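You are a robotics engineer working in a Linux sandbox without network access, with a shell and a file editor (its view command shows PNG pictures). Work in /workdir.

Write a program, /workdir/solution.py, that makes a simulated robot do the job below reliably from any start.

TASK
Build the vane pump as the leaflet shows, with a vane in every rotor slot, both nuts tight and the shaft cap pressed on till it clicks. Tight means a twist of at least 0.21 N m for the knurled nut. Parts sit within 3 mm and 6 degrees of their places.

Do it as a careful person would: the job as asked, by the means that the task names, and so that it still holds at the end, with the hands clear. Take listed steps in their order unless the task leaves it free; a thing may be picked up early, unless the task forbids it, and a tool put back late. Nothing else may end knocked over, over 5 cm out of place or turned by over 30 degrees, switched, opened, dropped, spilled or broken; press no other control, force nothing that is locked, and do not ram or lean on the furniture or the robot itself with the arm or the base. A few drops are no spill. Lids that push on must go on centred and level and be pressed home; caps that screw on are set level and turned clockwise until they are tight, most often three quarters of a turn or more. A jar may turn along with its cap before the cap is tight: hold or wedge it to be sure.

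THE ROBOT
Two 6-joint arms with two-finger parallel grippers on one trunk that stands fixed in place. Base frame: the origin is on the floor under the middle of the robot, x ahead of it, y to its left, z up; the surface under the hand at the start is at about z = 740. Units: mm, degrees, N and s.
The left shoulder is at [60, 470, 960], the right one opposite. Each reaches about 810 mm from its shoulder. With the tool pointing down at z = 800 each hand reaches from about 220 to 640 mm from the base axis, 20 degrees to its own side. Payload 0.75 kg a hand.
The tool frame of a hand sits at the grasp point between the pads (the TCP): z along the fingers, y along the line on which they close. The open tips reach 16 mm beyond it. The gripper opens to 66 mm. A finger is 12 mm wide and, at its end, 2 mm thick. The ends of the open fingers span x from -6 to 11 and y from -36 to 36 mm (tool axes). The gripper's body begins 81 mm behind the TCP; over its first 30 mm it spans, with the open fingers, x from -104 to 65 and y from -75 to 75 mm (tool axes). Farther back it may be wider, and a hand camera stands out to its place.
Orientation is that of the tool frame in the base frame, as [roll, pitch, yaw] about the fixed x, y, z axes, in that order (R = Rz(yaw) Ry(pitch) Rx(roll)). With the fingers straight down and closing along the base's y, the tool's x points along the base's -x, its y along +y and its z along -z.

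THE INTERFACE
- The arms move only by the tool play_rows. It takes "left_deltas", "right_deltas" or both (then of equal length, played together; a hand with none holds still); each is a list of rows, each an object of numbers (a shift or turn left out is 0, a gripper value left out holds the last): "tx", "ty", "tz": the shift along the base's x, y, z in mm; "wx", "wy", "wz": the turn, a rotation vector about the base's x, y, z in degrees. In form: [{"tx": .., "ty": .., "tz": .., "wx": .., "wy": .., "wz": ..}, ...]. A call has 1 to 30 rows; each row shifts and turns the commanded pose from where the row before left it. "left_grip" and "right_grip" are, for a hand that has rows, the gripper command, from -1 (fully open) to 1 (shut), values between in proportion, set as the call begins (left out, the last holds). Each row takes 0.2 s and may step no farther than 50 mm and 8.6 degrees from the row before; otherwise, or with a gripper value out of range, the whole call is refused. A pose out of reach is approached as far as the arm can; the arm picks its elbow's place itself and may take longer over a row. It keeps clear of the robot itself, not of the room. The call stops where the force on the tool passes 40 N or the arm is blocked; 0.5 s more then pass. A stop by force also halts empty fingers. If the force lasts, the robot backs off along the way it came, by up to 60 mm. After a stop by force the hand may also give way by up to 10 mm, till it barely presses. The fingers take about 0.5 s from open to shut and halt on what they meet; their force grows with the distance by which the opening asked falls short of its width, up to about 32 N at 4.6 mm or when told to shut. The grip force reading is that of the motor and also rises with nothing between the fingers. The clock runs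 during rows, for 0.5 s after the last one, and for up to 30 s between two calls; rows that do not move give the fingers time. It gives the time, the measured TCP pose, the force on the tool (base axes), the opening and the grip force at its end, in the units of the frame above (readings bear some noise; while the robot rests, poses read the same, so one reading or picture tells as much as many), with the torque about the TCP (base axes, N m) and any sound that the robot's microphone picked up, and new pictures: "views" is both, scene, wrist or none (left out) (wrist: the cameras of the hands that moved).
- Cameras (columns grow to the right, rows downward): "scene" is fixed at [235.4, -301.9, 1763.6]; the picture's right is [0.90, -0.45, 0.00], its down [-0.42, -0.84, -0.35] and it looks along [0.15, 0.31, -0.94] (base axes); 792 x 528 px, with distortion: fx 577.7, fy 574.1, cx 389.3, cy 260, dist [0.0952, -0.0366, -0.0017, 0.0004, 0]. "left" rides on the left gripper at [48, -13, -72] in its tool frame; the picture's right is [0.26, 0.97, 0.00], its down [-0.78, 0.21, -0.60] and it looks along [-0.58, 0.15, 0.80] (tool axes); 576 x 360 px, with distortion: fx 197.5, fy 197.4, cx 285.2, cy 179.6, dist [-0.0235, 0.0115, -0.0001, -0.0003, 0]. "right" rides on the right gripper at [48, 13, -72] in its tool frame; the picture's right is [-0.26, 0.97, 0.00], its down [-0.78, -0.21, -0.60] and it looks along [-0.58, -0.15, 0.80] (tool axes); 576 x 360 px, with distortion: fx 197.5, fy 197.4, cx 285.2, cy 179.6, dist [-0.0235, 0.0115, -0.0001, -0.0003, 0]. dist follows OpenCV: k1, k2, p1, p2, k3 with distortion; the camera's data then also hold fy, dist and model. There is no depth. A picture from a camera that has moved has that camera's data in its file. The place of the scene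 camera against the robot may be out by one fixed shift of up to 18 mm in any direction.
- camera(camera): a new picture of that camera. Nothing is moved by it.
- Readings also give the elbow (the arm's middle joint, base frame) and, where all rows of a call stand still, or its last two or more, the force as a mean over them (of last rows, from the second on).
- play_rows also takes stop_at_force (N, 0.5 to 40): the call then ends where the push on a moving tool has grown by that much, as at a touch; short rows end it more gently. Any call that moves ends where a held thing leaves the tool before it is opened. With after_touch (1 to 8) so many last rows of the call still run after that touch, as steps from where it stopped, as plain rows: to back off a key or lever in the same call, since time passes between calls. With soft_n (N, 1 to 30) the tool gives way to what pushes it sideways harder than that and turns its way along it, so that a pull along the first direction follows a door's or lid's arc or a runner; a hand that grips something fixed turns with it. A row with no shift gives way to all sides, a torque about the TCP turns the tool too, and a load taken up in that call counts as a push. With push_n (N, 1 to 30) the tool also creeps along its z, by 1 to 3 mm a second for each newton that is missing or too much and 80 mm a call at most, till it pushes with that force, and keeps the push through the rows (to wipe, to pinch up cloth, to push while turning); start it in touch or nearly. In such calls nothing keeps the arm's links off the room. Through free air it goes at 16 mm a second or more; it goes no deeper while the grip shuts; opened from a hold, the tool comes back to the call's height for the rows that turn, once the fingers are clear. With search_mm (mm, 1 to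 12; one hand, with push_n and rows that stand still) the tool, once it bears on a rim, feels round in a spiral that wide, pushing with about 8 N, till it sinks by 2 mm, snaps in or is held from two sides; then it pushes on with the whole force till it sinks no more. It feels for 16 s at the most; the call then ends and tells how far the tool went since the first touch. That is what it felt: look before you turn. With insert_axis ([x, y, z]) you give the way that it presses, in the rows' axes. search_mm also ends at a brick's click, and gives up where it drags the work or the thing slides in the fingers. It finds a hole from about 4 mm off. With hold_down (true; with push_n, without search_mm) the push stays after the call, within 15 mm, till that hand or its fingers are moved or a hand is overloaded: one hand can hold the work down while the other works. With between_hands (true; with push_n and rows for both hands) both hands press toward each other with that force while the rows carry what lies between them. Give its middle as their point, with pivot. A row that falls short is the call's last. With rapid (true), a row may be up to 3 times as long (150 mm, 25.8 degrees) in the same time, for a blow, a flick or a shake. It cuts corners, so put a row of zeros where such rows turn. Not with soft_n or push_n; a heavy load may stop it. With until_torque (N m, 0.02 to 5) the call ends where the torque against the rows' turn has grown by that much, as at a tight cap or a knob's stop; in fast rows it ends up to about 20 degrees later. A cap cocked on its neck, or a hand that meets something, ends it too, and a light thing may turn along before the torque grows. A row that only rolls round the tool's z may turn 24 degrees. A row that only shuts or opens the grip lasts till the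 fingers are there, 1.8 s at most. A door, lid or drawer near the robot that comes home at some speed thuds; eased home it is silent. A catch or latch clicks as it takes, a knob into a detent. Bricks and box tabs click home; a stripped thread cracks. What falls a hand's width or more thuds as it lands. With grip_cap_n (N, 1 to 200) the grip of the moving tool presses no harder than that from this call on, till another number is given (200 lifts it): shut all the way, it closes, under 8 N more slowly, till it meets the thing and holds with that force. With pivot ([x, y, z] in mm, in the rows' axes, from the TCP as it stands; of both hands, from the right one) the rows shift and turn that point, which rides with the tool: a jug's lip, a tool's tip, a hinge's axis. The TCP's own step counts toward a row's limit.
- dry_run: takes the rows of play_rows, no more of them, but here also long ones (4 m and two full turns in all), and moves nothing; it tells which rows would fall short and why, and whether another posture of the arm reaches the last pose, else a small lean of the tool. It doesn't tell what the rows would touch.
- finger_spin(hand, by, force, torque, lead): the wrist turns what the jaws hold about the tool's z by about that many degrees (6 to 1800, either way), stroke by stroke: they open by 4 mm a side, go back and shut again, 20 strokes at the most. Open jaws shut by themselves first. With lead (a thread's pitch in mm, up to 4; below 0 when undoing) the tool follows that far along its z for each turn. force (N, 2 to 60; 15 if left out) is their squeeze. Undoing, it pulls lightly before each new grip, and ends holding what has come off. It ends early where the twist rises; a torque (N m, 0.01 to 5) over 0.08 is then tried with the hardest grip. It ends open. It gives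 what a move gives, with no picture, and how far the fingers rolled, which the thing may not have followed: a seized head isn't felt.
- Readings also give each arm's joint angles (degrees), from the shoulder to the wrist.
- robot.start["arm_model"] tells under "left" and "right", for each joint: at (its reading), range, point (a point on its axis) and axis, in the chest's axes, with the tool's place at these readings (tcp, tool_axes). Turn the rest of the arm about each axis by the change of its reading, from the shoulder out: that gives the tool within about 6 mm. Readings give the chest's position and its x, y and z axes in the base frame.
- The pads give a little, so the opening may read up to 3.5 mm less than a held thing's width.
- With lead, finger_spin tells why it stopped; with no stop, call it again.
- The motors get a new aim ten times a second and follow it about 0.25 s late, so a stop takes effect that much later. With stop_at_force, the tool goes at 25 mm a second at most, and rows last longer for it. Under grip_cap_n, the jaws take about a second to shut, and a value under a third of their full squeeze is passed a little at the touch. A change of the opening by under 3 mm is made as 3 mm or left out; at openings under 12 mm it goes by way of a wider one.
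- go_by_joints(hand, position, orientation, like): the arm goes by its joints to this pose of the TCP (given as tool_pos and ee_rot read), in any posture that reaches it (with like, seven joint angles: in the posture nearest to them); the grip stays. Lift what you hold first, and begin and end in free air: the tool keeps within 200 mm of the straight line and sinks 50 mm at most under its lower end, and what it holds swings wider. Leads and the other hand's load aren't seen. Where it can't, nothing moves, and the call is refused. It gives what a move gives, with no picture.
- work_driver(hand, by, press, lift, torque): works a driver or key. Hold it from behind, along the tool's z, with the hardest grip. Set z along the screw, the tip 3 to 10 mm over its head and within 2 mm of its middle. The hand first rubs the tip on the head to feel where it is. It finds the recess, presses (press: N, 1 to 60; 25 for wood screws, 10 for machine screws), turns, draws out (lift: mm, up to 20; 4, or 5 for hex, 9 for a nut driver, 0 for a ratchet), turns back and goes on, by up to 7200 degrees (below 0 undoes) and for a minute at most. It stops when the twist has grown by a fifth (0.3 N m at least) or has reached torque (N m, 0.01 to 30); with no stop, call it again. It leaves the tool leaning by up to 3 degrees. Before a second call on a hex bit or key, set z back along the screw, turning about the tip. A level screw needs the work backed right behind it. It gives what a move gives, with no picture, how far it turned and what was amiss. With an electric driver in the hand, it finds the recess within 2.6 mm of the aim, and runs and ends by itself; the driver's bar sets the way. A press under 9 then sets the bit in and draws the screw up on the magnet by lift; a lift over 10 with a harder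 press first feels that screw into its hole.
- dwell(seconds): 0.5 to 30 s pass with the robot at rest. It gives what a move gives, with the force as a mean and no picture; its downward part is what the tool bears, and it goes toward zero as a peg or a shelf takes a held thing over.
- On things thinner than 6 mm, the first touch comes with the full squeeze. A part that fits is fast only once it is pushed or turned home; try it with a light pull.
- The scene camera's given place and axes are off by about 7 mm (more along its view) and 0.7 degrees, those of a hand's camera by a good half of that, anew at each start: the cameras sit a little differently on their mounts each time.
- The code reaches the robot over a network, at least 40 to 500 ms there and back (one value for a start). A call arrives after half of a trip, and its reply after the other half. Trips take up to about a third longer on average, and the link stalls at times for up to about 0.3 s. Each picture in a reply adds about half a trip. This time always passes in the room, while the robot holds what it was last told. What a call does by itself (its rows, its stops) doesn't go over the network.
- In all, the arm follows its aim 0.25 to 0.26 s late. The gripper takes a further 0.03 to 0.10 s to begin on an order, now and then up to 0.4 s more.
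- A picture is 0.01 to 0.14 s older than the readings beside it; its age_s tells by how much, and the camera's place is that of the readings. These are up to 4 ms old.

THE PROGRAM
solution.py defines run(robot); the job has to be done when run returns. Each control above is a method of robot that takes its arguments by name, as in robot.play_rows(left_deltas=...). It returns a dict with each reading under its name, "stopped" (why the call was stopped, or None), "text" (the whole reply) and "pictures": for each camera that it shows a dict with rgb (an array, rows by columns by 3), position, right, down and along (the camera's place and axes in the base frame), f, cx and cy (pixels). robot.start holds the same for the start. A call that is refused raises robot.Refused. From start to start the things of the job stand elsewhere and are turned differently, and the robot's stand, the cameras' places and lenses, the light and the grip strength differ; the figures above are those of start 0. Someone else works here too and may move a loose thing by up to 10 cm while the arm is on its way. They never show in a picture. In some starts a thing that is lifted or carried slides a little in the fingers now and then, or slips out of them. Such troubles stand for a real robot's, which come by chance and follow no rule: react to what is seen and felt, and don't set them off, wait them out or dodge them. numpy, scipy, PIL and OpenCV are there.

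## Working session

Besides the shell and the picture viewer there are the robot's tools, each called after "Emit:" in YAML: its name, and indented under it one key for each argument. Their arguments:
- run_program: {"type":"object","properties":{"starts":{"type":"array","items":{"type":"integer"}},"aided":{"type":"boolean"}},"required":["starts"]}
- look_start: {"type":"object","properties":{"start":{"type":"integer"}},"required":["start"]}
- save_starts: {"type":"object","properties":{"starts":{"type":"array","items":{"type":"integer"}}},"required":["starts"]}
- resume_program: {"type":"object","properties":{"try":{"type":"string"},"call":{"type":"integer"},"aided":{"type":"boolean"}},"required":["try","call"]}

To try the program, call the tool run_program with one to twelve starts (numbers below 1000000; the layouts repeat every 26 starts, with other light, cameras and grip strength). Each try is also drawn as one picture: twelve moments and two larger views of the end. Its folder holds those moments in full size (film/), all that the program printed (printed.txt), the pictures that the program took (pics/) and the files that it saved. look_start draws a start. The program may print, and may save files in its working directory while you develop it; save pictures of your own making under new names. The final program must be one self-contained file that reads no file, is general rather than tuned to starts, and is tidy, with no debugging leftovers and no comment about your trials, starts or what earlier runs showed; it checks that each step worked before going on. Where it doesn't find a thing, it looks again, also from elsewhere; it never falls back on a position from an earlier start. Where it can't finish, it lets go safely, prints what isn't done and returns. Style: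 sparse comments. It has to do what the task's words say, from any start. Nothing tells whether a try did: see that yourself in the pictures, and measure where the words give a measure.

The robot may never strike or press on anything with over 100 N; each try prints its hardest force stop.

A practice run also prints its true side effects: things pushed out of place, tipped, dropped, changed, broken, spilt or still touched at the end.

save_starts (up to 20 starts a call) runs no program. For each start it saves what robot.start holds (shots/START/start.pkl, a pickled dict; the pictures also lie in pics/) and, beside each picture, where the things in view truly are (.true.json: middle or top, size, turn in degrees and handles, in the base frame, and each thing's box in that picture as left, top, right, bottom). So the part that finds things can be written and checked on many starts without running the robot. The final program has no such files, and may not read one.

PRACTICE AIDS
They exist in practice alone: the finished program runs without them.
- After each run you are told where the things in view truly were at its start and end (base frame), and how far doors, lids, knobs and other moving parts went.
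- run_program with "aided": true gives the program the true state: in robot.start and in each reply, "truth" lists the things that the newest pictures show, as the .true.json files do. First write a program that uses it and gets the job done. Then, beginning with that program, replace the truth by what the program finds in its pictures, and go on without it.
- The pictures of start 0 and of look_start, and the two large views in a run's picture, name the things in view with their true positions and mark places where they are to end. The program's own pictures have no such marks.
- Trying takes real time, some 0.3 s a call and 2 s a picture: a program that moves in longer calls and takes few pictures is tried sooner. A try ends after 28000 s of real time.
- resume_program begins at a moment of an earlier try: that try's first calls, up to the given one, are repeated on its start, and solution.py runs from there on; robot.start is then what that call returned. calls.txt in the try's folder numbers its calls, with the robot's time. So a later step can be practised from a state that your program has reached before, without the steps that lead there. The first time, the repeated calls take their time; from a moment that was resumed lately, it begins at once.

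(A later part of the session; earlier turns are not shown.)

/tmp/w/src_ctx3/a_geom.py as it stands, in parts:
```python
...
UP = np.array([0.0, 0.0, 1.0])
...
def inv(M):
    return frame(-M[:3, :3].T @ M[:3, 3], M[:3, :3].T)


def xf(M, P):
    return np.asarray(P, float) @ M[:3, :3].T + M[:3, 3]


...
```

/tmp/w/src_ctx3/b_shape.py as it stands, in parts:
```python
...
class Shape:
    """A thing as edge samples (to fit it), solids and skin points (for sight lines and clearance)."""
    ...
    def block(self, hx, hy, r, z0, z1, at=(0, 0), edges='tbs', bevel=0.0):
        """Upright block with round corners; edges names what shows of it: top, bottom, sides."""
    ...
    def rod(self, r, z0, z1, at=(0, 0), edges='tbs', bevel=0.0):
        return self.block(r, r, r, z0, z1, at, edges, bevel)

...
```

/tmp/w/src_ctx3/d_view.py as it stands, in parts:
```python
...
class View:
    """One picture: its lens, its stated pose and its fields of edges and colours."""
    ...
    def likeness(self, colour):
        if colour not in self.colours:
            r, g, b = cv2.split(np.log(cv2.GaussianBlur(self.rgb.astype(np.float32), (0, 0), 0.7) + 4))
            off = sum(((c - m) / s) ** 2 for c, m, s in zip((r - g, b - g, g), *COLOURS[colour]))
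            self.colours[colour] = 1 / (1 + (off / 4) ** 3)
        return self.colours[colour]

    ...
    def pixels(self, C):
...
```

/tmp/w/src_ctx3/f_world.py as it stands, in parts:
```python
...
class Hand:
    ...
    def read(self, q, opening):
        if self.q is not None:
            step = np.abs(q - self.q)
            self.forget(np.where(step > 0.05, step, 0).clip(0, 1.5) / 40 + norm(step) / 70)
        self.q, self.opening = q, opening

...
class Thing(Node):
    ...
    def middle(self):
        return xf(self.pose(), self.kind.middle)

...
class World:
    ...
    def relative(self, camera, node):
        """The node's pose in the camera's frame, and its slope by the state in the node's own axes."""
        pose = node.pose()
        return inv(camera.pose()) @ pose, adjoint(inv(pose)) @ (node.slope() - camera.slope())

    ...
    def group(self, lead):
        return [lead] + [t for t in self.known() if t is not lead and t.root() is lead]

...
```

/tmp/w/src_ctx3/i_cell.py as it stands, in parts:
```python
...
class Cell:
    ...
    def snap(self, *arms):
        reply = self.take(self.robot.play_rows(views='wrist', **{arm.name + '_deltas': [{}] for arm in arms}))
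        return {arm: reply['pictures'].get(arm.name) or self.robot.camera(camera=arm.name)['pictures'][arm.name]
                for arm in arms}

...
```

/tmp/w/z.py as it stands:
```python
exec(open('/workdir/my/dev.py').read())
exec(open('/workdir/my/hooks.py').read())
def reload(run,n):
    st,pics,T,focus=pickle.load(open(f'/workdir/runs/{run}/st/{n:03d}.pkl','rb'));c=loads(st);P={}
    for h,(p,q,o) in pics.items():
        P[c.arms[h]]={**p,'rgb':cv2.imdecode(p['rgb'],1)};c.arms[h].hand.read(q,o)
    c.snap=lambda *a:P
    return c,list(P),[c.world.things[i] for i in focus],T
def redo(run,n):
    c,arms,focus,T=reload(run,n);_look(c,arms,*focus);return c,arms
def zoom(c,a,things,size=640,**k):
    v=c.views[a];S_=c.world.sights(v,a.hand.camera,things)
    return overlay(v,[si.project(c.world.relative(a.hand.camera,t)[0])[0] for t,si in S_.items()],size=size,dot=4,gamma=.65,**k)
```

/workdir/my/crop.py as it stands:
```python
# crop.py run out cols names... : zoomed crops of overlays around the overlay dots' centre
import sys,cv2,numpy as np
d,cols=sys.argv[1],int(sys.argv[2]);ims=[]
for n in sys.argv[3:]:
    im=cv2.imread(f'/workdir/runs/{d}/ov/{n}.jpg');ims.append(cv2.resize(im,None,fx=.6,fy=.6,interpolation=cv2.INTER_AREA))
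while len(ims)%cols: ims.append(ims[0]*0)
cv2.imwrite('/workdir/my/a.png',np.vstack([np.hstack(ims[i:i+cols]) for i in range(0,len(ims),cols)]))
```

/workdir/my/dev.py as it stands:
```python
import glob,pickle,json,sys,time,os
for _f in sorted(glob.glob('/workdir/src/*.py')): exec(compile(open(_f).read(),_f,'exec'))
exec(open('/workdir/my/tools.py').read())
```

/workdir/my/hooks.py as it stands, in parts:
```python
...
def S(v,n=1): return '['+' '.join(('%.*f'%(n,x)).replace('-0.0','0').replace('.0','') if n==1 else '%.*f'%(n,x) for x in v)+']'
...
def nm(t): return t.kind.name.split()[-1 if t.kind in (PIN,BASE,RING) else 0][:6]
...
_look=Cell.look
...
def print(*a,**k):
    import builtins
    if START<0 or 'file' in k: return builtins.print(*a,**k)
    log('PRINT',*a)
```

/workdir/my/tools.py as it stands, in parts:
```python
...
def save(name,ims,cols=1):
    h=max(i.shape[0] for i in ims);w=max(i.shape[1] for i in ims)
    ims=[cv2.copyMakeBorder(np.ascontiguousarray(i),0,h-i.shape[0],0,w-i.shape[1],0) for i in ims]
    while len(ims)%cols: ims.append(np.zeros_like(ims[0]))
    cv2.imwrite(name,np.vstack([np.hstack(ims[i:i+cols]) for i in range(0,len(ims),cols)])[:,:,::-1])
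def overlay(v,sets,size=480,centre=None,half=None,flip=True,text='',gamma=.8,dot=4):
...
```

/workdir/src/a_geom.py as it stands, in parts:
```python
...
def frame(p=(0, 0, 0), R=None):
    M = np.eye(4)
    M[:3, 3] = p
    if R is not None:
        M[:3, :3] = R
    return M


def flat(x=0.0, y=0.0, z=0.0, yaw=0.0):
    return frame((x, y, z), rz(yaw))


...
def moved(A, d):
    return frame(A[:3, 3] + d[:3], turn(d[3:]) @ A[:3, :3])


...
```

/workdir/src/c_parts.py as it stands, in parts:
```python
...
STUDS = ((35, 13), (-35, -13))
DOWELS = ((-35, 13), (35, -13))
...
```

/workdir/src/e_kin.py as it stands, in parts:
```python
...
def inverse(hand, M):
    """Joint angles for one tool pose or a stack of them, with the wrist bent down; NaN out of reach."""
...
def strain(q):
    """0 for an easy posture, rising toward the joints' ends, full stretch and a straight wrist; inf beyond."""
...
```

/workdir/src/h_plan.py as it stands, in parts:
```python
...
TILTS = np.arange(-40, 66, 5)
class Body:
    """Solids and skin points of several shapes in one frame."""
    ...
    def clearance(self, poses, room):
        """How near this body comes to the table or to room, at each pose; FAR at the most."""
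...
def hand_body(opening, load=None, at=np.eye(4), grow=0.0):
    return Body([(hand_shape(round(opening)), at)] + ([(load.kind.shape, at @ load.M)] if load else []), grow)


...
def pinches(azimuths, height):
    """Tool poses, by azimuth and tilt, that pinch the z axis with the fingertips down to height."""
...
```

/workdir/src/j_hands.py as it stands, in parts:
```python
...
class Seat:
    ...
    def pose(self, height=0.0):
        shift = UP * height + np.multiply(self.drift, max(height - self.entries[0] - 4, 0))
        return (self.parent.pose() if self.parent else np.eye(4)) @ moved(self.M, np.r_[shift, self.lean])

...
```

View /workdir/start0/pics/000_scene.png

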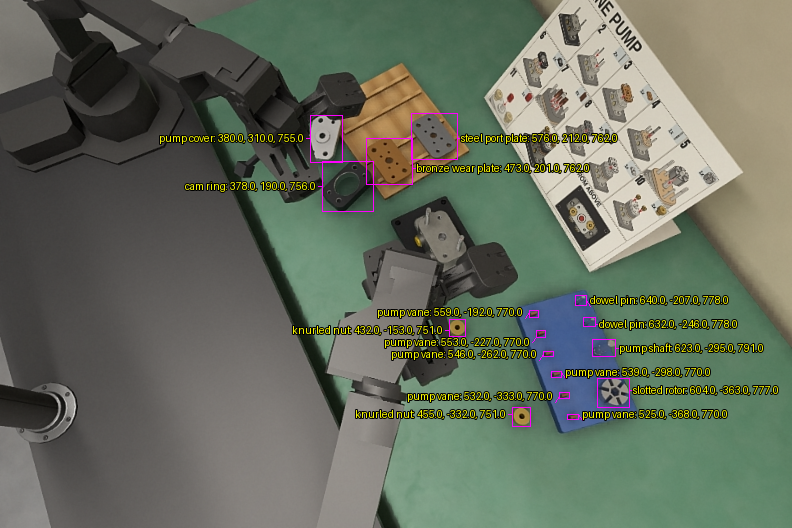

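```bash
cd /tmp/w; cat > g2.py <<'E'
exec(open('/tmp/w/z.py').read())
def room_of(B):
    s=Shape().rod(5.8,30,72).block(48,29,15.5,0,30)
    for st,d in zip(STUDS,DOWELS): s.rod(3.8,0,59.5,st).rod(2.75,59.5,61,st).rod(3,0,44,d)
    s.block(87.3,57.2,4.5,-62,-47)
    P=[s.skin]
    for (x,y),r,z1 in [((0,0),5.8,72)]+[(st,3.8,60) for st in STUDS]+[(d,3,44) for d in DOWELS]:
        P+=[[(x+r*np.cos(a),y+r*np.sin(a),z) for a in np.arange(0,6.28,.4) for z in np.arange(z1,32,-2.5)]]
    s.skin=np.vstack(P)
    return Body([(s,B)])
bx,by,phi=map(float,sys.argv[1:4])
R=room_of(flat(bx,by,802,-90))
for h in ('right','left'):
  for mode,azs,offs,w in (('T',(0,180),(-4,0,4),4),('L',(90,-90),(0,),11)):
    for ryaw in (0,-7,7):
      O=[];G=[]
      for az in azs:
        P=pinches([az],16)[0]
        for off,side,out,psi in itertools.product(offs,(0,6,-6,12,-12),(0,7,14,21),(0,4,-4)):
            V=flat(bx,by,802,phi+ryaw)@moved(flat(16.6 if abs(phi)==90 else 16.1,0,26),np.array([0,0,0,side,out,psi],float))
            for t,g in zip(TILTS,P): O.append((az,off,side,out,psi,t));G.append(V@flat(off)@g)
      O,G=np.array(O),np.array(G)
      st=np.maximum(strain(inverse(h,G)),strain(inverse(h,G+frame(UP*12)-np.eye(4))))
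      i=np.flatnonzero(st<1.2)
      if not len(i): continue
      gap=np.concatenate([hand_body(w).clearance(G[j],R) for j in np.array_split(i,len(i)//300+1)])
      val=np.minimum(gap,4)-st[i]*.7-abs(O[i,2])/8-O[i,3]/20-abs(O[i,4])/10
      print(h,mode,ryaw,' | '.join('%.1f %s s%.1f'%(gap[j],O[i[j]],st[i[j]]) for j in np.argsort(-val)[:3]))
E
(python g2.py 530 -55 90; python g2.py 530 50 -30)  > a.txt 2>&1 & python g2.py 530 0 90; wait; cat a.txt; python -c "
import pickle;B=pickle.load(open('/workdir/my/bases.pkl','rb'));print({k:[round(x) for x in v[:3]] for k,v in (B.items() if isinstance(B,dict) else enumerate(B))})"
```

```text
right T 0 -1.4 [ 0  4  0  0  0 50] s0.0 | -1.3 [ 0  4  0  0  0 45] s0.1 | -1.5 [ 0  4  0  0  0 55] s0.0
right T -7 -0.9 [ 0  4  0  7  0 50] s0.0 | -1.3 [ 0  4  0  0  0 45] s0.0 | -0.6 [ 0  4  0 14  0 55] s0.1
right T 7 -1.5 [ 0  4  0  0  0 55] s0.3 | -1.4 [ 0  4  0  0  0 50] s0.5 | -1.2 [ 0  4  0  7  0 60] s0.4
right L 0 1.0 [-90   0 -12   0   4  65] s0.0 | 0.7 [-90   0 -12   0   4  60] s0.0 | -0.1 [-90   0  -6   0   4  65] s0.0
right L -7 -2.0 [-90   0 -12   0   4  65] s0.4 | -2.3 [-90   0 -12   0   4  60] s0.2 | -3.1 [-90   0  -6   0   4  65] s0.2
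right L 7 2.0 [-90   0 -12   0   0  65] s0.0 | 1.7 [-90   0 -12   0   0  60] s0.0 | 2.0 [-90   0 -12   0  -4  65] s0.0
left T 0 2.5 [180   0  12   0  -4  55] s0.4 | 0.5 [180  -4   0   0   0  30] s0.5 | 2.2 [180   0  12   7   0  40] s0.4
left T -7 3.4 [180   4   6   0   0  50] s0.3 | 3.4 [180   4   6   0   0  45] s0.8 | 2.6 [180   4   6   0   0  55] s0.1
left T 7 2.6 [180  -4   0   7   4  15] s1.0 | 3.0 [180   0 -12   0   4  15] s0.2 | 2.5 [180   0 -12   0   0  15] s0.3
left L 0 1.0 [-90   0 -12   0   4  65] s0.0 | 0.7 [-90   0 -12   0   4  60] s0.0 | -0.1 [-90   0  -6   0   4  65] s0.0
left L -7 2.4 [-90   0   6  14  -4  20] s0.4 | 2.8 [-90   0  12  14  -4  30] s0.1 | 1.7 [-90   0   6  14   0  20] s0.4
left L 7 2.0 [-90   0 -12   0   0  65] s0.0 | 1.7 [-90   0 -12   0   0  60] s0.0 | 2.0 [-90   0 -12   0  -4  65] s0.0
right T 0 -1.0 [ 0  4  0  0  0 30] s0.1 | -0.3 [ 0  4  0 14  0 45] s0.1 | -0.6 [ 0  4  0  7  0 35] s0.2
right T -7 0.6 [ 0  4  0 21  0 45] s0.4 | 0.7 [ 0  4  0 14  0 35] s1.1 | -0.3 [ 0  4  0  7  0 30] s0.4
right T 7 1.7 [  0   4 -12   0   0   5] s1.0 | 1.9 [  0   4 -12   0   4   5] s0.9 | -0.3 [ 0  4  0 14  0 45] s0.3
right L 0 1.0 [-90   0 -12   0   4  65] s0.0 | 0.7 [-90   0 -12   0   4  60] s0.0 | -0.1 [-90   0  -6   0   4  65] s0.0
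right L -7 -2.0 [-90   0 -12   0   4  65] s0.0 | -2.3 [-90   0 -12   0   4  60] s0.0 | -3.1 [-90   0  -6   0   4  65] s0.0
right L 7 2.0 [-90   0 -12   0   0  65] s0.0 | 1.7 [-90   0 -12   0   0  60] s0.0 | 2.0 [-90   0 -12   0  -4  65] s0.0
left T 0 -0.2 [180   4   6   7   0  55] s0.2 | -0.3 [180   4   6   7   0  50] s0.4 | 0.2 [180   4   6   0  -4  65] s1.1
left T -7 0.7 [180   4   0   7   0  55] s1.0 | 0.6 [180   4   0   7   0  50] s1.2 | -0.1 [180   4   0   0   0  65] s1.1
left T 7 1.4 [180  -4 -12   7   4  20] s0.5 | 0.8 [180   0 -12   0   4  30] s0.1 | 1.0 [180  -4 -12   7   4  25] s0.1
left L 0 -0.0 [-90   0 -12   0   0  65] s0.8 | -0.3 [-90   0 -12   0   0  60] s0.5 | -0.6 [-90   0 -12   0   0  55] s0.3
left L -7 0.6 [-90   0   0  21  -4  25] s0.1 | 0.6 [-90   0   0  21  -4  20] s0.5 | 0.2 [-90   0   0  21   0  20] s0.5
left L 7 1.4 [-90   0 -12   0  -4  55] s1.1 | 1.1 [-90   0 -12   0  -4  50] s1.0 | 0.4 [-90   0  -6   0  -4  60] s1.1
right L 0 3.0 [90  0  0 21  4 45] s0.5 | 2.6 [90  0  0 21  4 50] s0.0 | 1.8 [90  0  0 21  0 45] s0.1
right L -7 0.9 [90  0  0 21  4 40] s0.3 | 1.3 [90  0 -6 21  4 45] s0.7 | 0.1 [90  0  0 21  4 45] s0.0
right L 7 3.7 [90  0  0 14  4 50] s0.2 | 3.2 [90  0  0 14  4 55] s0.0 | 3.7 [90  0 -6 14  4 55] s0.4
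left T 0 0.4 [ 0  4  0 14  0 35] s0.3 | 0.4 [ 0  4  0  7  0 25] s1.0 | 0.4 [ 0  4  0 21  0 45] s0.1
left T -7 1.7 [ 0  4  0 21  0 40] s1.0 | 0.4 [ 0  4  0 14  0 35] s0.3 | 0.4 [ 0  4  0 21  0 45] s0.1
left T 7 0.4 [ 0  4  0 14  0 35] s0.4 | 0.4 [ 0  4  0 21  0 45] s0.1 | -0.4 [ 0  4  0  7  0 30] s0.1
{0: [481, 0, -89], 1: [476, 96, -90], 3: [481, -9, -90], 4: [528, -58, -90], 5: [479, 102, -90], 6: [480, 100, -90], 8: [479, 85, -92], 9: [476, 1, -90], 10: [481, -105, -89], 11: [478, 103, -89], 12: [478, -103, -90], 13: [481, 49, -91], 15: [476, -7, -90], 16: [479, 49, -92], 17: [529, -1, -91], 18: [477, -56, -91], 19: [480, -55, -90], 20: [476, -110, -90], 21: [530, 0, -90], 22: [482, 94, -91], 23: [481, 1, -91], 24: [481, -11, -91], 25: [483, -56, -91], 2: [530, 50, -90], 7: [530, -50, -90], 14: [530, 100, -90]}
```

```bash
cd /workdir; grep -n "checkpoint\|seated\|PRINT" runs/020_start9/log.txt | tail -20; grep -n "checkpoint\|seated\|PRINT" runs/020_start6/log.txt | tail -12; cat my/tools.py | head -60
```

```text
15:  39.4 === checkpoint survey call 21 cpu 3
66: 110.0    seated [-0.2 -0.1 -0.7 0.7 0.4 0.5] 0.74
67: 110.0 === checkpoint s02 call 64 cpu 8
111: 179.8    seated [0.1 -0.1 1 0.1 0 0] 0.63
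112: 179.8 === checkpoint s03 call 101 cpu 12
117: 188.4 PRINT the rotor: the rotor is not where it was
182: 272.1    seated [-0.1 0.3 -0.8 0.4 0.7 -0.6] 0.72
183: 272.1 === checkpoint s04 call 163 cpu 19
260: 386.6    seated [-0.1 0.2 -0.2 -0.2 0 0.2] 0.69
261: 386.6 === checkpoint s05 call 229 cpu 27
297: 442.7    seated [0 0.1 -0.7 -0.1 -0.1 0.2] 0.72
298: 442.7 === checkpoint s06 call 263 cpu 30
468: 661.5 PRINT vane 2: the vane does not go in
498: 661.5 === checkpoint end call 412 cpu 45
60:  99.3    seated [0.1 0.4 -1.4 0.8 0.1 -0.1] 0.77
61:  99.3 === checkpoint s02 call 59 cpu 7
108: 175.1    seated [0.1 0.2 0.1 0.6 0.2 0] 0.67
109: 175.1 === checkpoint s03 call 101 cpu 11
163: 243.7    seated [0.4 0.2 0.3 0.5 -0.2 -0.2] 0.72
164: 243.7 === checkpoint s04 call 148 cpu 16
324: 443.2    seated [-0.1 -0.1 -0.3 0.1 0.1 0.2] 0.74
325: 443.2 === checkpoint s05 call 287 cpu 33
370: 510.1    seated [0 -0.1 -0.5 0.2 0.1 0.4] 0.57
371: 510.1 === checkpoint s09 call 328 cpu 38
564: 757.5 PRINT vane 5: the vane does not go in
594: 757.5 === checkpoint end call 497 cpu 53
import glob,pickle,json,sys,time,os
np.set_printoptions(precision=2,suppress=True,linewidth=200)
def save(name,ims,cols=1):
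    h=max(i.shape[0] for i in ims);w=max(i.shape[1] for i in ims)
    ims=[cv2.copyMakeBorder(np.ascontiguousarray(i),0,h-i.shape[0],0,w-i.shape[1],0) for i in ims]
    while len(ims)%cols: ims.append(np.zeros_like(ims[0]))
    cv2.imwrite(name,np.vstack([np.hstack(ims[i:i+cols]) for i in range(0,len(ims),cols)])[:,:,::-1])
def overlay(v,sets,size=480,centre=None,half=None,flip=True,text='',gamma=.8,dot=4):
    allp=np.vstack([s for s in sets if len(s)]+[np.zeros((0,2))])
    if centre is None: centre=(allp.max(0)+allp.min(0))/2 if len(allp) else v.size/2
    if half is None: half=max((allp.max(0)-allp.min(0)).max()/2+10,25) if len(allp) else 280
    sc=size/2/half*(-1 if flip else 1)
    A=np.array([[sc,0,size/2-sc*centre[0]],[0,sc,size/2-sc*centre[1]]])
    im=cv2.warpAffine((255*(v.rgb/255.)**gamma).astype(np.uint8),A,(size,size),flags=cv2.INTER_CUBIC)
    for s,col in zip(sets,[(255,0,255),(255,255,0),(0,255,255),(255,0,0),(255,128,0)]*9):
        for u in s: cv2.circle(im,tuple(((A@[u[0],u[1],1])*4).round().clip(-9999,19999).astype(int).tolist()),dot,col,-1,cv2.LINE_AA,2)
    for k,t in enumerate(text.split('\n')):
        cv2.putText(im,t,(3,14+15*k),0,.45,(0,0,0),3);cv2.putText(im,t,(3,14+15*k),0,.45,(255,255,255),1)
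    return im
def rect(v,M,z,ext=(-60,60,-40,40),sc=8,gamma=.8):
    x,y=np.meshgrid(np.arange(ext[0],ext[1],1/sc),np.arange(ext[3],ext[2],-1/sc))
    uv=v.pixels(xf(M,np.stack([x,y,x*0+z],-1))).astype(np.float32)
    im=cv2.remap((255*(v.rgb/255.)**gamma).astype(np.uint8),uv[...,0],uv[...,1],cv2.INTER_CUBIC)
    for X in range(int(np.ceil(ext[0]/10)*10),ext[1],10):
        for Y in range(int(np.ceil(ext[2]/10)*10),ext[3],10):
            cv2.circle(im,(int((X-ext[0])*sc),int((ext[3]-Y)*sc)),3 if X==Y==0 else 1,(255,0,0),-1)
    return im
def loadpic(path):
    p=json.load(open(path+'.json'));p['rgb']=cv2.imread(path+'.png')[:,:,::-1].copy();return p
def total(VM,shape,sp=.7):
    t=0;w=0
    for v,M,*scr in VM:
        s=Sight.of(v,shape,M,*scr,most=900)
        if len(s.P)>5: t+=s.score(M,sp)*s.size;w+=s.size
    return t/w
def bundle(VM,make,p,steps,iters=3,cov=np.eye(6)*100):
    for it in range(iters):
        for k,st in steps.items():
            st=st/(1+it*.7);c=p[k];xs=np.arange(-3,4)*st
            sc=[total(VM,make(**{**p,k:c+x})) for x in xs]
            p[k]=round(float(c+xs[int(np.argmax(sc))]),2)
        if cov is not None:
            sh=make(**p);VM[:]=[(v,Sight.of(v,sh,M,*scr,most=900).settle(M,M,cov,(2,1.5,1.2,1,1)),*scr) for v,M,*scr in VM]
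        print(round(total(VM,make(**p)),3),p,flush=True)
    return p
def truth(s):
    out={}
    for f in glob.glob(f'/workdir/shots/{s%26}/pics/*.true.json'):
        d=json.load(open(f));d=d if isinstance(d,list) else d.get('things',d)
        for t in d: out[(t['name'],tuple(t['centre']))]=t
    return list(out.values())
```

```bash
cd /workdir; sed -n 262,297p runs/020_start9/log.txt | cut -c1-170; sed -n 362,371p runs/020_start6/log.txt | cut -c1-170; sed -n 165,260p runs/020_start6/log.txt | grep -v " mv " | cut -c1-150
```

```text
 390.6  mv r 13  [387 -184 845] miss [0 -1.4 0.2] 0.4 Fz 3
 391.5 look 98 r[-0.4 1.1 2.6] tray:0.79/216 vane:0.56/16
 393.8  mv r 5  [404 -180 805] miss [-1.4 -0.4 -0.1] 0.1 Fz 2
 394.7 look 99 r[-1.3 0 0.6] tray:0.75/193 vane:0.46/21
 395.7  mv r 1  [404 -180 806] miss [0.4 -0.9 -0.2] 0.3 Fz 3
 397.1  mv r 3  [404 -180 792] miss [0.9 0.1 0.5] 0.3 Fz 3
 398.0 look 100 r[-1.1 -0.2 0.6] tray:0.76/195 vane:0.41/23
 399.2  mv r 1  [404 -180 791] miss [-1.6 -0.8 -0.6] 0.6 Fz 3
 400.1  mv r 1  [404 -180 791] miss [-1.8 -1 -0.9] 0.6 Fz 2
 400.9  mv r 1  [404 -180 791] miss [-0.9 -1.3 -1.2] 0.3 Fz 2
 402.6  grip r 0 -> 3.3 [0 0.3 -0.1]
 403.4 look 101 r[-1 -0.1 0.2] vane:0.00/0 held [8.5 0 29.8] t0.5 inB [179.8 -71 -44.1 105.2]
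 405.8  mv r 6  [402 -181 830] miss [-1.9 -0.1 -0.1] 0.5 Fz -4
 406.7 look 102 r[1.3 -0.3 0] vane:0.00/0 held [8.5 0 29.8] t0.5 inB [180.1 -71.1 -4.3 105.4]
 411.3  mv l 18  [300 400 1000] miss [-0.7 -0.6 1.7] 0.6 Fz 2
 414.8  mv r 13  [461 -10 891] miss [-2.8 -0.4 1.3] 0.4 Fz -2
 415.7 look 103 r[3.5 -1.3 0] body:0.65/142 vane:0.00/0 held [8.5 0 29.8] t0.6 inB [10.3 -10.7 56.8 119.9]
 421.0  mv l 19  [454 77 884] miss [-1.7 0.4 -1.2] 0.7 Fz 4
 421.9 look 104 r[-0.1 0 -0.1] l[1.6 3.5 0.1] body:0.66/269 vane:0.87/14 held [6.6 0 28.7] t1.0 inB [9.3 -9.1 58.9 119.9]
 423.7  mv r 3  [461 -10 872] miss [-0.2 0 -0.6] 0.1 Fz 3
 424.6 look 105 r[-0.2 0.3 0] l[-0.1 0.2 0.2] body:0.64/299 vane:0.88/17 held [6.1 0 28.8] t0.6 inB [7.7 -14.4 39.4 119.2]
 426.2  mv r 2  [460 -10 865] miss [-0.2 -1.3 -3.1] 0.6 Fz 1
 427.1 look 106 r[0.1 0 0.3] l[-0.1 0.2 0.1] body:0.65/294 vane:0.78/14 held [5.9 -0.1 28.8] t1.0 inB [9.7 -14.3 30.6 119.3]
 428.5  mv r 1  [460 -10 862] miss [-0.2 -1.1 -1.1] 0.4 Fz 1
 429.6  mv r 1  [460 -10 864] miss [0.2 0.1 1.7] 0.1 Fz -0
 430.4 look 107 r[0.1 0 -0.2] l[-0.1 0 0] body:0.65/296 vane:0.87/15 held [5.8 -0.1 28.7] t1.0 inB [7.8 -14.1 34.1 119.4]
 433.0  mv r 7 c [460 -10 861] miss [-0.4 -1.3 -3.3] 0.6 Fz 2
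 433.9 look 108 r[-0.1 0.3 0.3] l[0.1 0.2 0] body:0.67/296 vane:0.86/8 held [5.9 -0.1 28.8] t1.4 inB [9.3 -14.8 26.3 119.5]
 433.9    off [-1.1 -0.7 18.9 -0.4 0.9 0.1]
 436.5  mv r 7 c [460 -10 853] miss [-0.8 -0.9 -3.4] 0.5 Fz 0
 437.3 look 109 r[0 0 0] l[0.2 0.1 0] body:0.65/298 vane:0.00/0 held [5.9 -0.1 28.8] t0.7 inB [9.4 -15 18.5 119.3]
 437.3    off [-1.3 -0.7 11 -0.5 0.2 -0.1]
 440.0  grip r 13 -> 13.3 [-0.4 0 0.1]
 441.9  mv r 5  [458 -11 884] miss [-0.5 -0.2 -2.9] 0.5 Fz -5
 442.7 look 110 r[0.5 -0.3 -0.5] l[0 0.1 -0.1] body:0.65/586 vane:0.72/12
 442.7    seated [0 0.1 -0.7 -0.1 -0.1 0.2] 0.72
 501.8 look 133 r[0.5 0 0.2] l[0.2 0.1 0] body:0.71/335 vane:0.64/12 held [17 -0.4 25.5] t0.7 inB [9.7 -14.4 23.4 119.8]
 501.8    off [-1 -1.5 16.1 -0.4 0.1 -0.3]
 504.1  mv r 6 c [458 87 850] miss [0.1 -1.1 -0.7] 0.4 Fz 3
 505.0 look 134 r[0.2 0 0] l[0.1 0 0.1] body:0.70/339 vane:0.00/0 held [17 -0.4 25.6] t0.5 inB [9 -13.9 17.4 119.9]
 505.0    off [-0.3 -1.1 10.1 -0.2 0.1 -0.2]
 507.5  grip r 13 -> 13.3 [-1.5 1 0.2]
 509.3  mv r 5  [457 87 883] miss [-1.2 -1.2 -3.2] 0.6 Fz -4
 510.1 look 135 r[0 0.3 0.2] l[0.2 0.1 0] body:0.67/590 vane:0.57/19
 510.1    seated [0 -0.1 -0.5 0.2 0.1 0.4] 0.57
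 510.1 === checkpoint s09 call 328 cpu 38
 251.4 look 59 l[3.3 -1 1.2] ring:0.80/215
 254.7 look 60 l[0.2 0 0.5] ring:0.78/281
 257.1 look 61 l[0.1 -0.2 0] ring:0.78/316
 258.8  grip l 0 -> 58.0 [0.2 0 -0.2]
 259.6 look 62 l[0 0 0] ring:0.76/315 held [3.5 -0.2 24.8] t0.7 inB [-177.4 -142.5 -61.5 -83.8]
 262.7 look 63 l[0.2 -0.3 -0.3] ring:0.77/316 held [3.6 -0.1 24.9] t1.1 inB [-177.3 -143.1 -23 -83.8]
 273.7 look 64 l[-1.2 -2 -7.7] body:0.85/73 ring:0.76/316 held [3.7 -0.2 25] t0.9 inB [-0.1 -3.8 83.9 179.1]
 280.4 look 65 l[-0.4 -0.6 -0.5] r[-1.3 0.3 -1.3] body:0.77/179 ring:0.79/378 held [3.9 0.3 16.4] t1.2 inB [0.3 -3.1 92.6 179.1]
 283.0 look 66 l[0.2 -0.3 -0.2] r[-0.1 0 -0.5] body:0.81/171 ring:0.79/415 held [3.9 -0.2 18.5] t3.1 inB [-1 -2.4 67.8 -179.6]
 285.6 look 67 l[-0.3 -0.4 -0.2] r[-0.3 0 -0.2] body:0.81/167 ring:0.80/419 held [4.1 -0.7 22.5] t6.9 inB [-0.9 -1 54.1 -179.7]
 289.1 look 68 l[0 -0.7 -0.7] r[-0.2 -0.1 -0.1] body:0.69/247 ring:0.59/440 held [3.8 -2 22.7] t0.4 inB [0.5 -1.1 65 -179.7]
 292.3 look 69 l[-0.2 -0.1 -0.5] r[-0.2 0.1 0] body:0.73/223 ring:0.57/440 held [3.8 -1.9 22.8] t1.1 inB [-1.2 -0.5 62.2 -179.8]
 295.4 look 70 l[-0.4 -0.5 -0.6] r[0 -0.1 -0.1] body:0.77/207 ring:0.62/421 held [3.8 -1.8 22.9] t0.5 inB [-0.1 0 64 179.8]
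 298.8 look 71 l[-0.2 -0.2 -0.6] r[-0.1 0 0] body:0.79/195 ring:0.62/418 held [3.8 -1.5 23.5] t0.8 inB [-0.4 -0.3 60.2 -179.8]
 298.8    off [0.4 0.3 52.2 -1.1 0.1 0.2]
 302.2 look 72 l[-0.2 -0.3 -0.8] r[0 0 0] body:0.80/185 ring:0.75/416 held [3.8 0.9 19.4] t6.0 inB [-0.9 0.6 60.9 179.4]
 302.2    off [0.9 -0.6 52.9 -6.3 0.6 -0.3]
 304.6 look 73 l[-0.5 -0.5 -2.1] r[0.1 0 0.1] body:0.81/187 ring:0.75/420 held [3.9 -0.2 19] t2.1 inB [-1.2 -0.9 68.4 179.1]
 306.9 look 74 l[0 -0.2 -0.5] r[-0.1 0.1 0] body:0.84/180 ring:0.80/419 held [4.1 -0.4 21.2] t4.3 inB [0 -0.6 61.1 -179.5]
 309.1 look 75 l[-0.1 -0.6 -0.4] r[0 0 0.3] body:0.81/196 ring:0.70/411 held [4.3 -1.1 23.8] t5.0 inB [-0.1 -0.7 60.4 -179.2]
 311.3 look 76 l[0.6 0 -0.6] r[0 0 0.1] body:0.77/250 ring:0.58/439 held [3.9 -2.3 22.4] t1.5 inB [0.1 -1.6 64.3 -179.5]
 314.7 look 77 l[-0.8 -0.5 -0.3] r[-0.1 0 0] body:0.79/199 ring:0.59/436 held [3.8 -2.1 22.7] t0.6 inB [-0.9 -2.2 60.2 179.7]
 314.7    off [0.9 2.2 52.2 -0.9 -0.1 -0.3]
 317.8 look 78 l[-0.1 -0.3 -0.4] r[0 0 0] body:0.80/195 ring:0.68/422 held [3.7 0.6 19.3] t7.1 inB [0.5 -0.2 59.6 179.5]
 317.8    off [-0.5 0.2 51.6 -7.5 0.3 -0.1]
 320.3 look 79 l[-0.8 -0.6 -1.7] r[0 -0.1 -0.1] body:0.82/188 ring:0.78/423 held [3.9 -0.2 19.5] t2.2 inB [-0.9 0 67.4 179.5]
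 323.4 look 80 l[0 -0.2 -0.8] r[0 0 0] body:0.83/186 ring:0.79/418 held [4.1 -0.5 21.3] t3.8 inB [-0.7 0.4 61.8 179.7]
 325.7 look 81 l[0.1 -0.4 -0.3] r[-0.1 0.1 0] body:0.80/202 ring:0.62/419 held [3.8 -1.3 23.5] t0.8 inB [0.7 -0.4 61.8 -178.7]
 328.8 look 82 l[-0.1 -0.1 -0.9] r[-0.2 0 -0.1] body:0.79/224 ring:0.65/417 held [3.8 -1.4 23.6] t0.1 inB [1.8 2.8 67.6 -180]
 332.1 look 83 l[-0.2 -0.3 -1.1] r[-0.1 0 0.1] body:0.78/189 ring:0.74/411 held [4.1 -1.2 24.4] t4.8 inB [-1.4 -1.1 59 179.5]
 332.1    off [1.4 1.1 51 4.4 -0.6 -0.3]
 334.4 look 84 l[0.4 0 -0.2] r[0 0.2 0] body:0.77/252 ring:0.63/416 held [3.7 -1.2 23.9] t3.9 inB [0.9 0.2 66 -179.4]
 337.6 look 85 l[-1.1 -0.9 -2.2] r[0 -0.2 0] body:0.78/207 ring:0.69/408 held [4.3 -1.4 24.4] t4.7 inB [0.5 0 59.5 179.7]
 340.6 look 86 l[0.2 -0.3 -1.2] r[-0.1 0 0] body:0.78/249 ring:0.56/434 held [3.9 -2.4 22.4] t1.5 inB [-1.1 -1.7 62.5 179.9]
 343.8 look 87 l[-1.4 -1 -1.1] r[0 0.1 -0.1] body:0.75/254 ring:0.58/434 held [3.8 -2.3 22.3] t1.0 inB [1.2 0.3 63.5 179.6]
 347.1 look 88 l[0.4 -0.2 -0.4] r[0 0 0.1] body:0.81/202 ring:0.58/438 held [3.8 -2.1 22.6] t0.3 inB [-0.7 -2.4 57 -179.3]
 347.1    off [0.7 2.4 49 -0.4 -0.3 0.7]
 350.4 look 89 l[-0.4 -0.1 -0.1] r[0 -0.1 0.1] body:0.79/204 ring:0.68/416 held [4.5 0.7 19] t8.6 inB [1 0.2 58.9 179]
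 350.4    off [-1 -0.2 50.9 -8.5 -2.9 -0.5]
 353.0 look 90 l[-0.5 -0.8 -0.8] r[0.1 -0.1 0] body:0.81/191 ring:0.78/420 held [4.3 -0.1 19.5] t2.1 inB [0.8 -0.3 66.1 179.3]
 355.2 look 91 l[-0.2 -0.1 -0.7] r[0 0.1 0] body:0.81/189 ring:0.80/420 held [4.6 -0.4 21.3] t3.9 inB [0 0.2 59.3 179.8]
 357.2 look 92 l[0.4 0 -0.2] r[0 0 0.1] body:0.79/206 ring:0.72/422 held [4.9 -0.8 23.8] t4.2 inB [0.1 -0.1 58.6 -179.7]
 360.3 look 93 l[0.2 -0.1 -0.2] r[0 0 0] body:0.70/261 ring:0.57/417 held [4.6 -1.6 23.3] t1.2 inB [0 0.1 63.1 -179.5]
 363.7 look 94 l[-0.5 -0.5 -0.6] r[0 0 0] body:0.78/210 ring:0.69/420 held [5.2 -1.7 25.3] t4.7 inB [-0.3 -1 56.5 178.8]
 363.7    off [0.3 1 48.5 4.3 -0.5 -1.1]
 366.1 look 95 l[-0.9 -0.6 -2.4] r[0 0 0.1] body:0.76/255 ring:0.70/406 held [4.4 1.2 17.8] t11.6 inB [0.4 1.1 67.2 -178.7]
 369.8 look 96 l[-0.7 -0.7 0.1] r[0.1 -0.1 -0.1] body:0.82/188 ring:0.78/422 held [4.5 -0.4 21.2] t4.3 inB [1.4 -2 57 179]
```

```bash
cd /workdir; rm -f my/a.png; python my/crop.py 020_start6 2 065l 065r 067l 067r 068l 068r; sed -n 176,200p runs/020_start6/log.txt | cut -c1-150
```

```text
 272.9  mv l 19  [478 100 916] miss [-0.9 1.5 3.1] 0.2 Fz -7
 273.7 look 64 l[-1.2 -2 -7.7] body:0.85/73 ring:0.76/316 held [3.7 -0.2 25] t0.9 inB [-0.1 -3.8 83.9 179.1]
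 279.6  mv r 24  [339 88 927] miss [-1.5 -0.6 -3.1] 0.9 Fz 2
 280.4 look 65 l[-0.4 -0.6 -0.5] r[-1.3 0.3 -1.3] body:0.77/179 ring:0.79/378 held [3.9 0.3 16.4] t1.2 inB [0.3 -3.1 92.6 179.1]
 282.2  mv l 3  [479 99 891] miss [-0.7 0.5 0.7] 0.5 Fz -3
 283.0 look 66 l[0.2 -0.3 -0.2] r[-0.1 0 -0.5] body:0.81/171 ring:0.79/415 held [3.9 -0.2 18.5] t3.1 inB [-1 -2.4 67.8 -179.6]
 284.7  mv l 2  [478 99 886] miss [-0.4 0.7 -7.5] 0.8 Fz -7
 285.6 look 67 l[-0.3 -0.4 -0.2] r[-0.3 0 -0.2] body:0.81/167 ring:0.80/419 held [4.1 -0.7 22.5] t6.9 inB [-0.9 -1 54.1 -179.7]
 287.2  mv l 2  [476 99 889] miss [-0.2 -0.6 -3.7] 0.3 Fz -7
 288.3  mv l 1  [476 99 889] miss [-0.3 0.1 1.1] 0.1 Fz -11
 289.1 look 68 l[0 -0.7 -0.7] r[-0.2 -0.1 -0.1] body:0.69/247 ring:0.59/440 held [3.8 -2 22.7] t0.4 inB [0.5 -1.1 65 -179.7]
 290.4  mv l 1  [477 99 890] miss [1.4 -1.5 1] 0.6 Fz -6
 291.4  mv l 1  [477 99 889] miss [-0.3 1.3 -2] 0.3 Fz -7
 292.3 look 69 l[-0.2 -0.1 -0.5] r[-0.2 0.1 0] body:0.73/223 ring:0.57/440 held [3.8 -1.9 22.8] t1.1 inB [-1.2 -0.5 62.2 -179.8]
 293.6  mv l 1  [478 99 889] miss [-0.2 0.4 3.1] 0.4 Fz -6
 294.6  mv l 1  [478 99 889] miss [0.1 0.1 0] 0.1 Fz -3
 295.4 look 70 l[-0.4 -0.5 -0.6] r[0 -0.1 -0.1] body:0.77/207 ring:0.62/421 held [3.8 -1.8 22.9] t0.5 inB [-0.1 0 64 179.8]
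 298.0  mv l 7 c [478 99 885] miss [-0.6 0.3 1.4] 0.2 Fz -4
 298.8 look 71 l[-0.2 -0.2 -0.6] r[-0.1 0 0] body:0.79/195 ring:0.62/418 held [3.8 -1.5 23.5] t0.8 inB [-0.4 -0.3 60.2 -179.8]
 298.8    off [0.4 0.3 52.2 -1.1 0.1 0.2]
 301.4  mv l 7 c [478 99 882] miss [-1.1 0.7 1.3] 0.3 Fz -4
 302.2 look 72 l[-0.2 -0.3 -0.8] r[0 0 0] body:0.80/185 ring:0.75/416 held [3.8 0.9 19.4] t6.0 inB [-0.9 0.6 60.9 179.4]
 302.2    off [0.9 -0.6 52.9 -6.3 0.6 -0.3]
 303.8  mv l 2 c [478 99 888] miss [0.2 1.3 2.8] 0.6 Fz -6
 304.6 look 73 l[-0.5 -0.5 -2.1] r[0.1 0 0.1] body:0.81/187 ring:0.75/420 held [3.9 -0.2 19] t2.1 inB [-1.2 -0.9 68.4 179.1]
```

View /workdir/my/a.png

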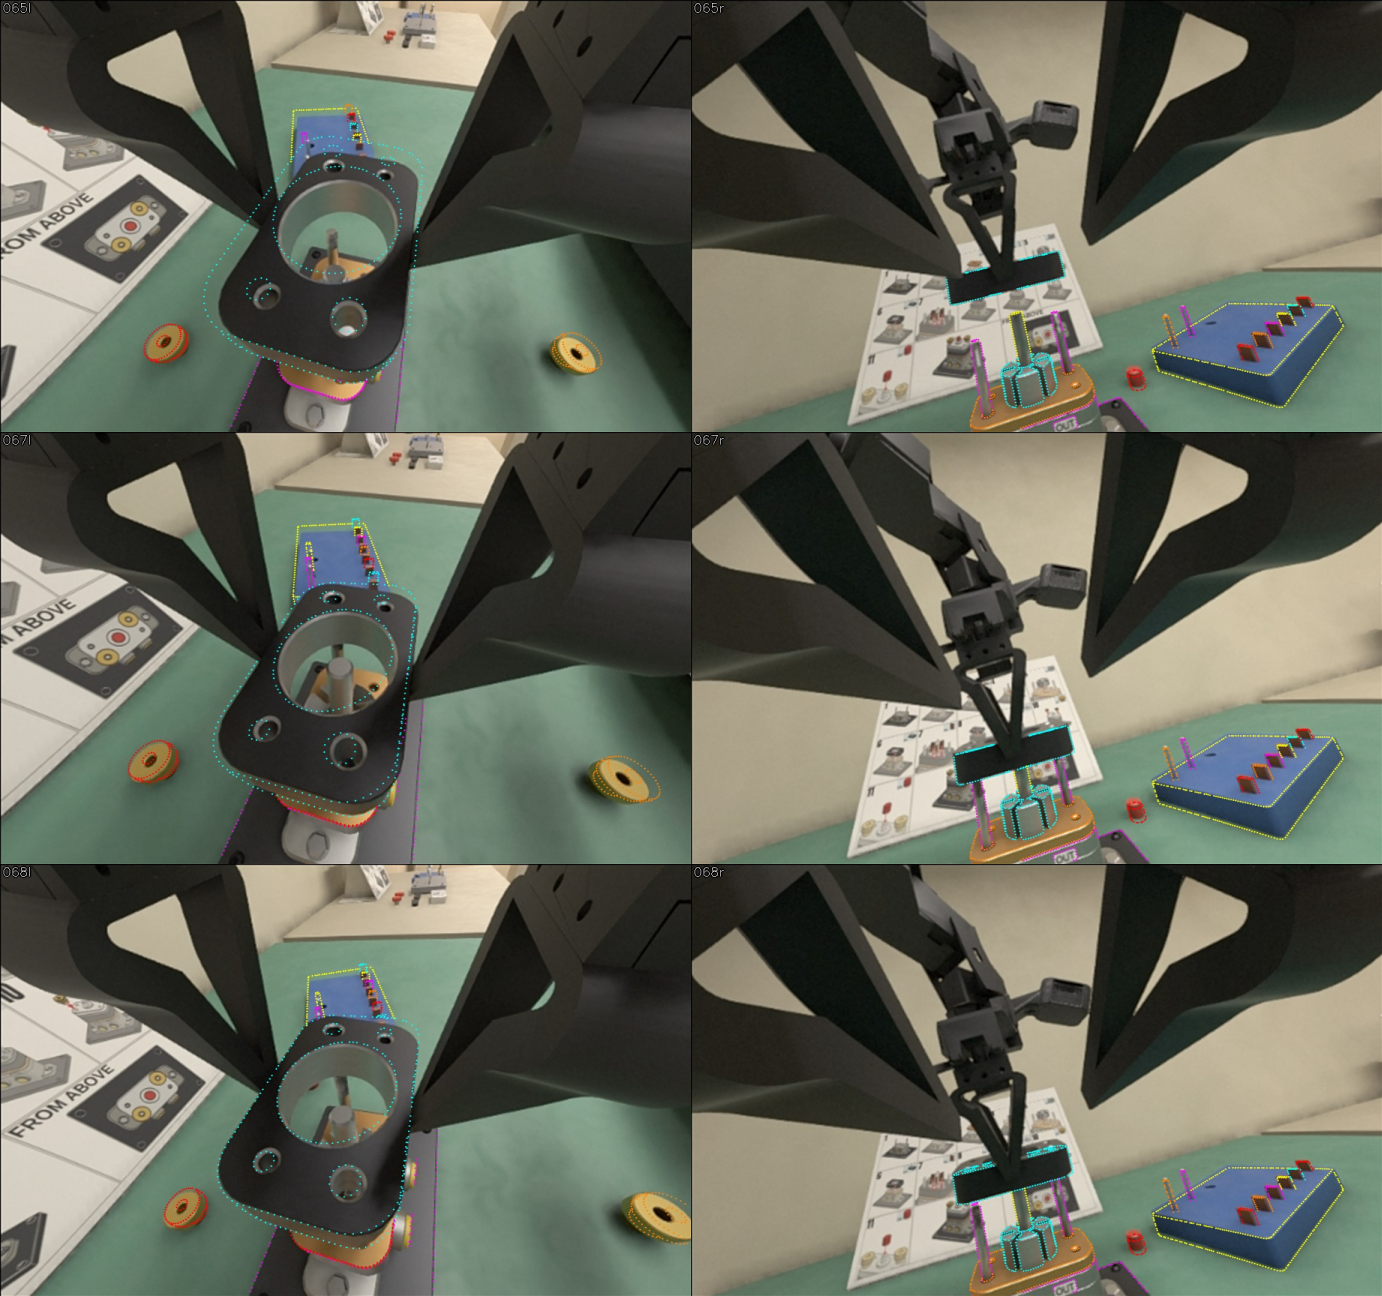

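```bash
cd /tmp/w; cat > q1.py <<'E'
exec(open('/tmp/w/z.py').read())
class _U2(_U):
    pass
c,arms,focus,T=reload('020_start6',64)
a=arms[0];w=c.world
print('before',S(a.pose()[:3,3]),'play',S(a.hand.play,2),'off',S(a.hand.offset,2))
M,A=w.relative(a.hand.camera,c.base);print('sigma rel',S(np.sqrt(np.diag(A@w.P@A.T)),2))
c.views[a]=View(c.snap()[a]);G=w.group(c.base)
im0=zoom(c,a,G,centre=np.array([288,200]),half=170)
_look(c,arms,*focus)
print('after',S(a.pose()[:3,3]),'play',S(a.hand.play,2),'off',S(a.hand.offset,2),[(nm(t),round(t.score,2),round(t.size)) for t in w.things if t.size])
M,A=w.relative(a.hand.camera,c.base);print('sigma rel',S(np.sqrt(np.diag(A@w.P@A.T)),2))
save('/workdir/my/a.png',[im0,zoom(c,a,G,centre=np.array([288,200]),half=170)],2)
print([ (t['name'],t['centre']) for t in T if 'ring' in t['name']], a.load.middle())
E
rm -f /workdir/my/a.png; python q1.py
```

```text
before [476.1 101.6 919] play [-0.01 0.00 -0.02 -0.00 -0.04 0.03] off [-0.16 -0.07 0.31 0.20 0.19 3.36]
sigma rel [4.85 4.88 4.18 0.86 0.83 0.80]
after [474.8 99.6 911.2] play [0.31 0.50 0.28 -0.42 -0.53 -0.06] off [-0.07 0.09 0.26 0.13 0.11 3.38] [('body', np.float64(0.85), 74), ('ring', np.float64(0.76), 317), ('bronze', np.float64(0.78), 45)]
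sigma rel [0.13 0.21 0.79 0.19 0.26 0.27]
[('cam ring', [476.0, 101.0, 905.0])] [474.68 101.16 897.01]
```

View /workdir/my/a.png

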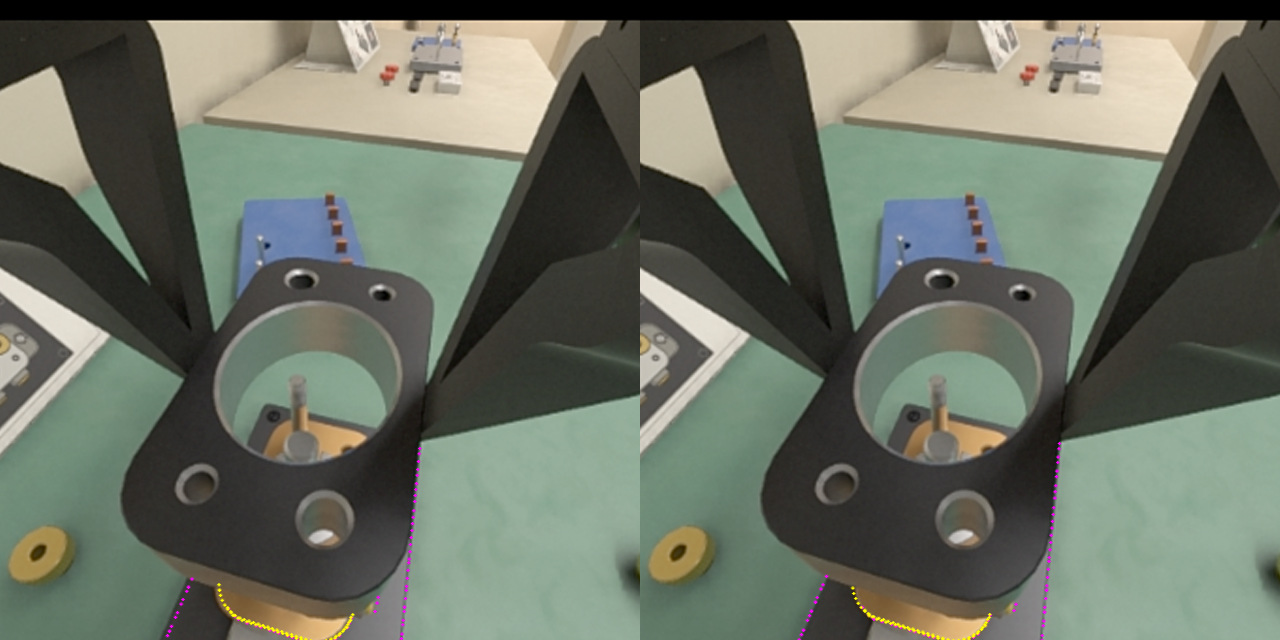

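```bash
cd /tmp/w; cat > q2.py <<'E'
exec(open('/tmp/w/z.py').read())
ims=[]
for run,n in (('020_start9',110),('020_start6',135)):
    c,arms,focus,T=reload(run,n)
    for a,p in c.snap().items():
        v=View(p);uv=v.pixels(xf(inv(a.hand.camera.pose()),xf(c.base.pose(),(0,0,35))))
        ims.append(overlay(v,[],size=440,centre=uv,half=70,gamma=.8))
        ims.append(cv2.cvtColor((overlay(type('V',(),dict(rgb=np.dstack([v.likeness('brown')*255]*3),size=v.size)),[],size=440,centre=uv,half=70))[...,0],cv2.COLOR_GRAY2RGB))
save('/workdir/my/a.png',ims,4)
E
rm -f /workdir/my/a.png; python q2.py
```

```text
(no output)
```

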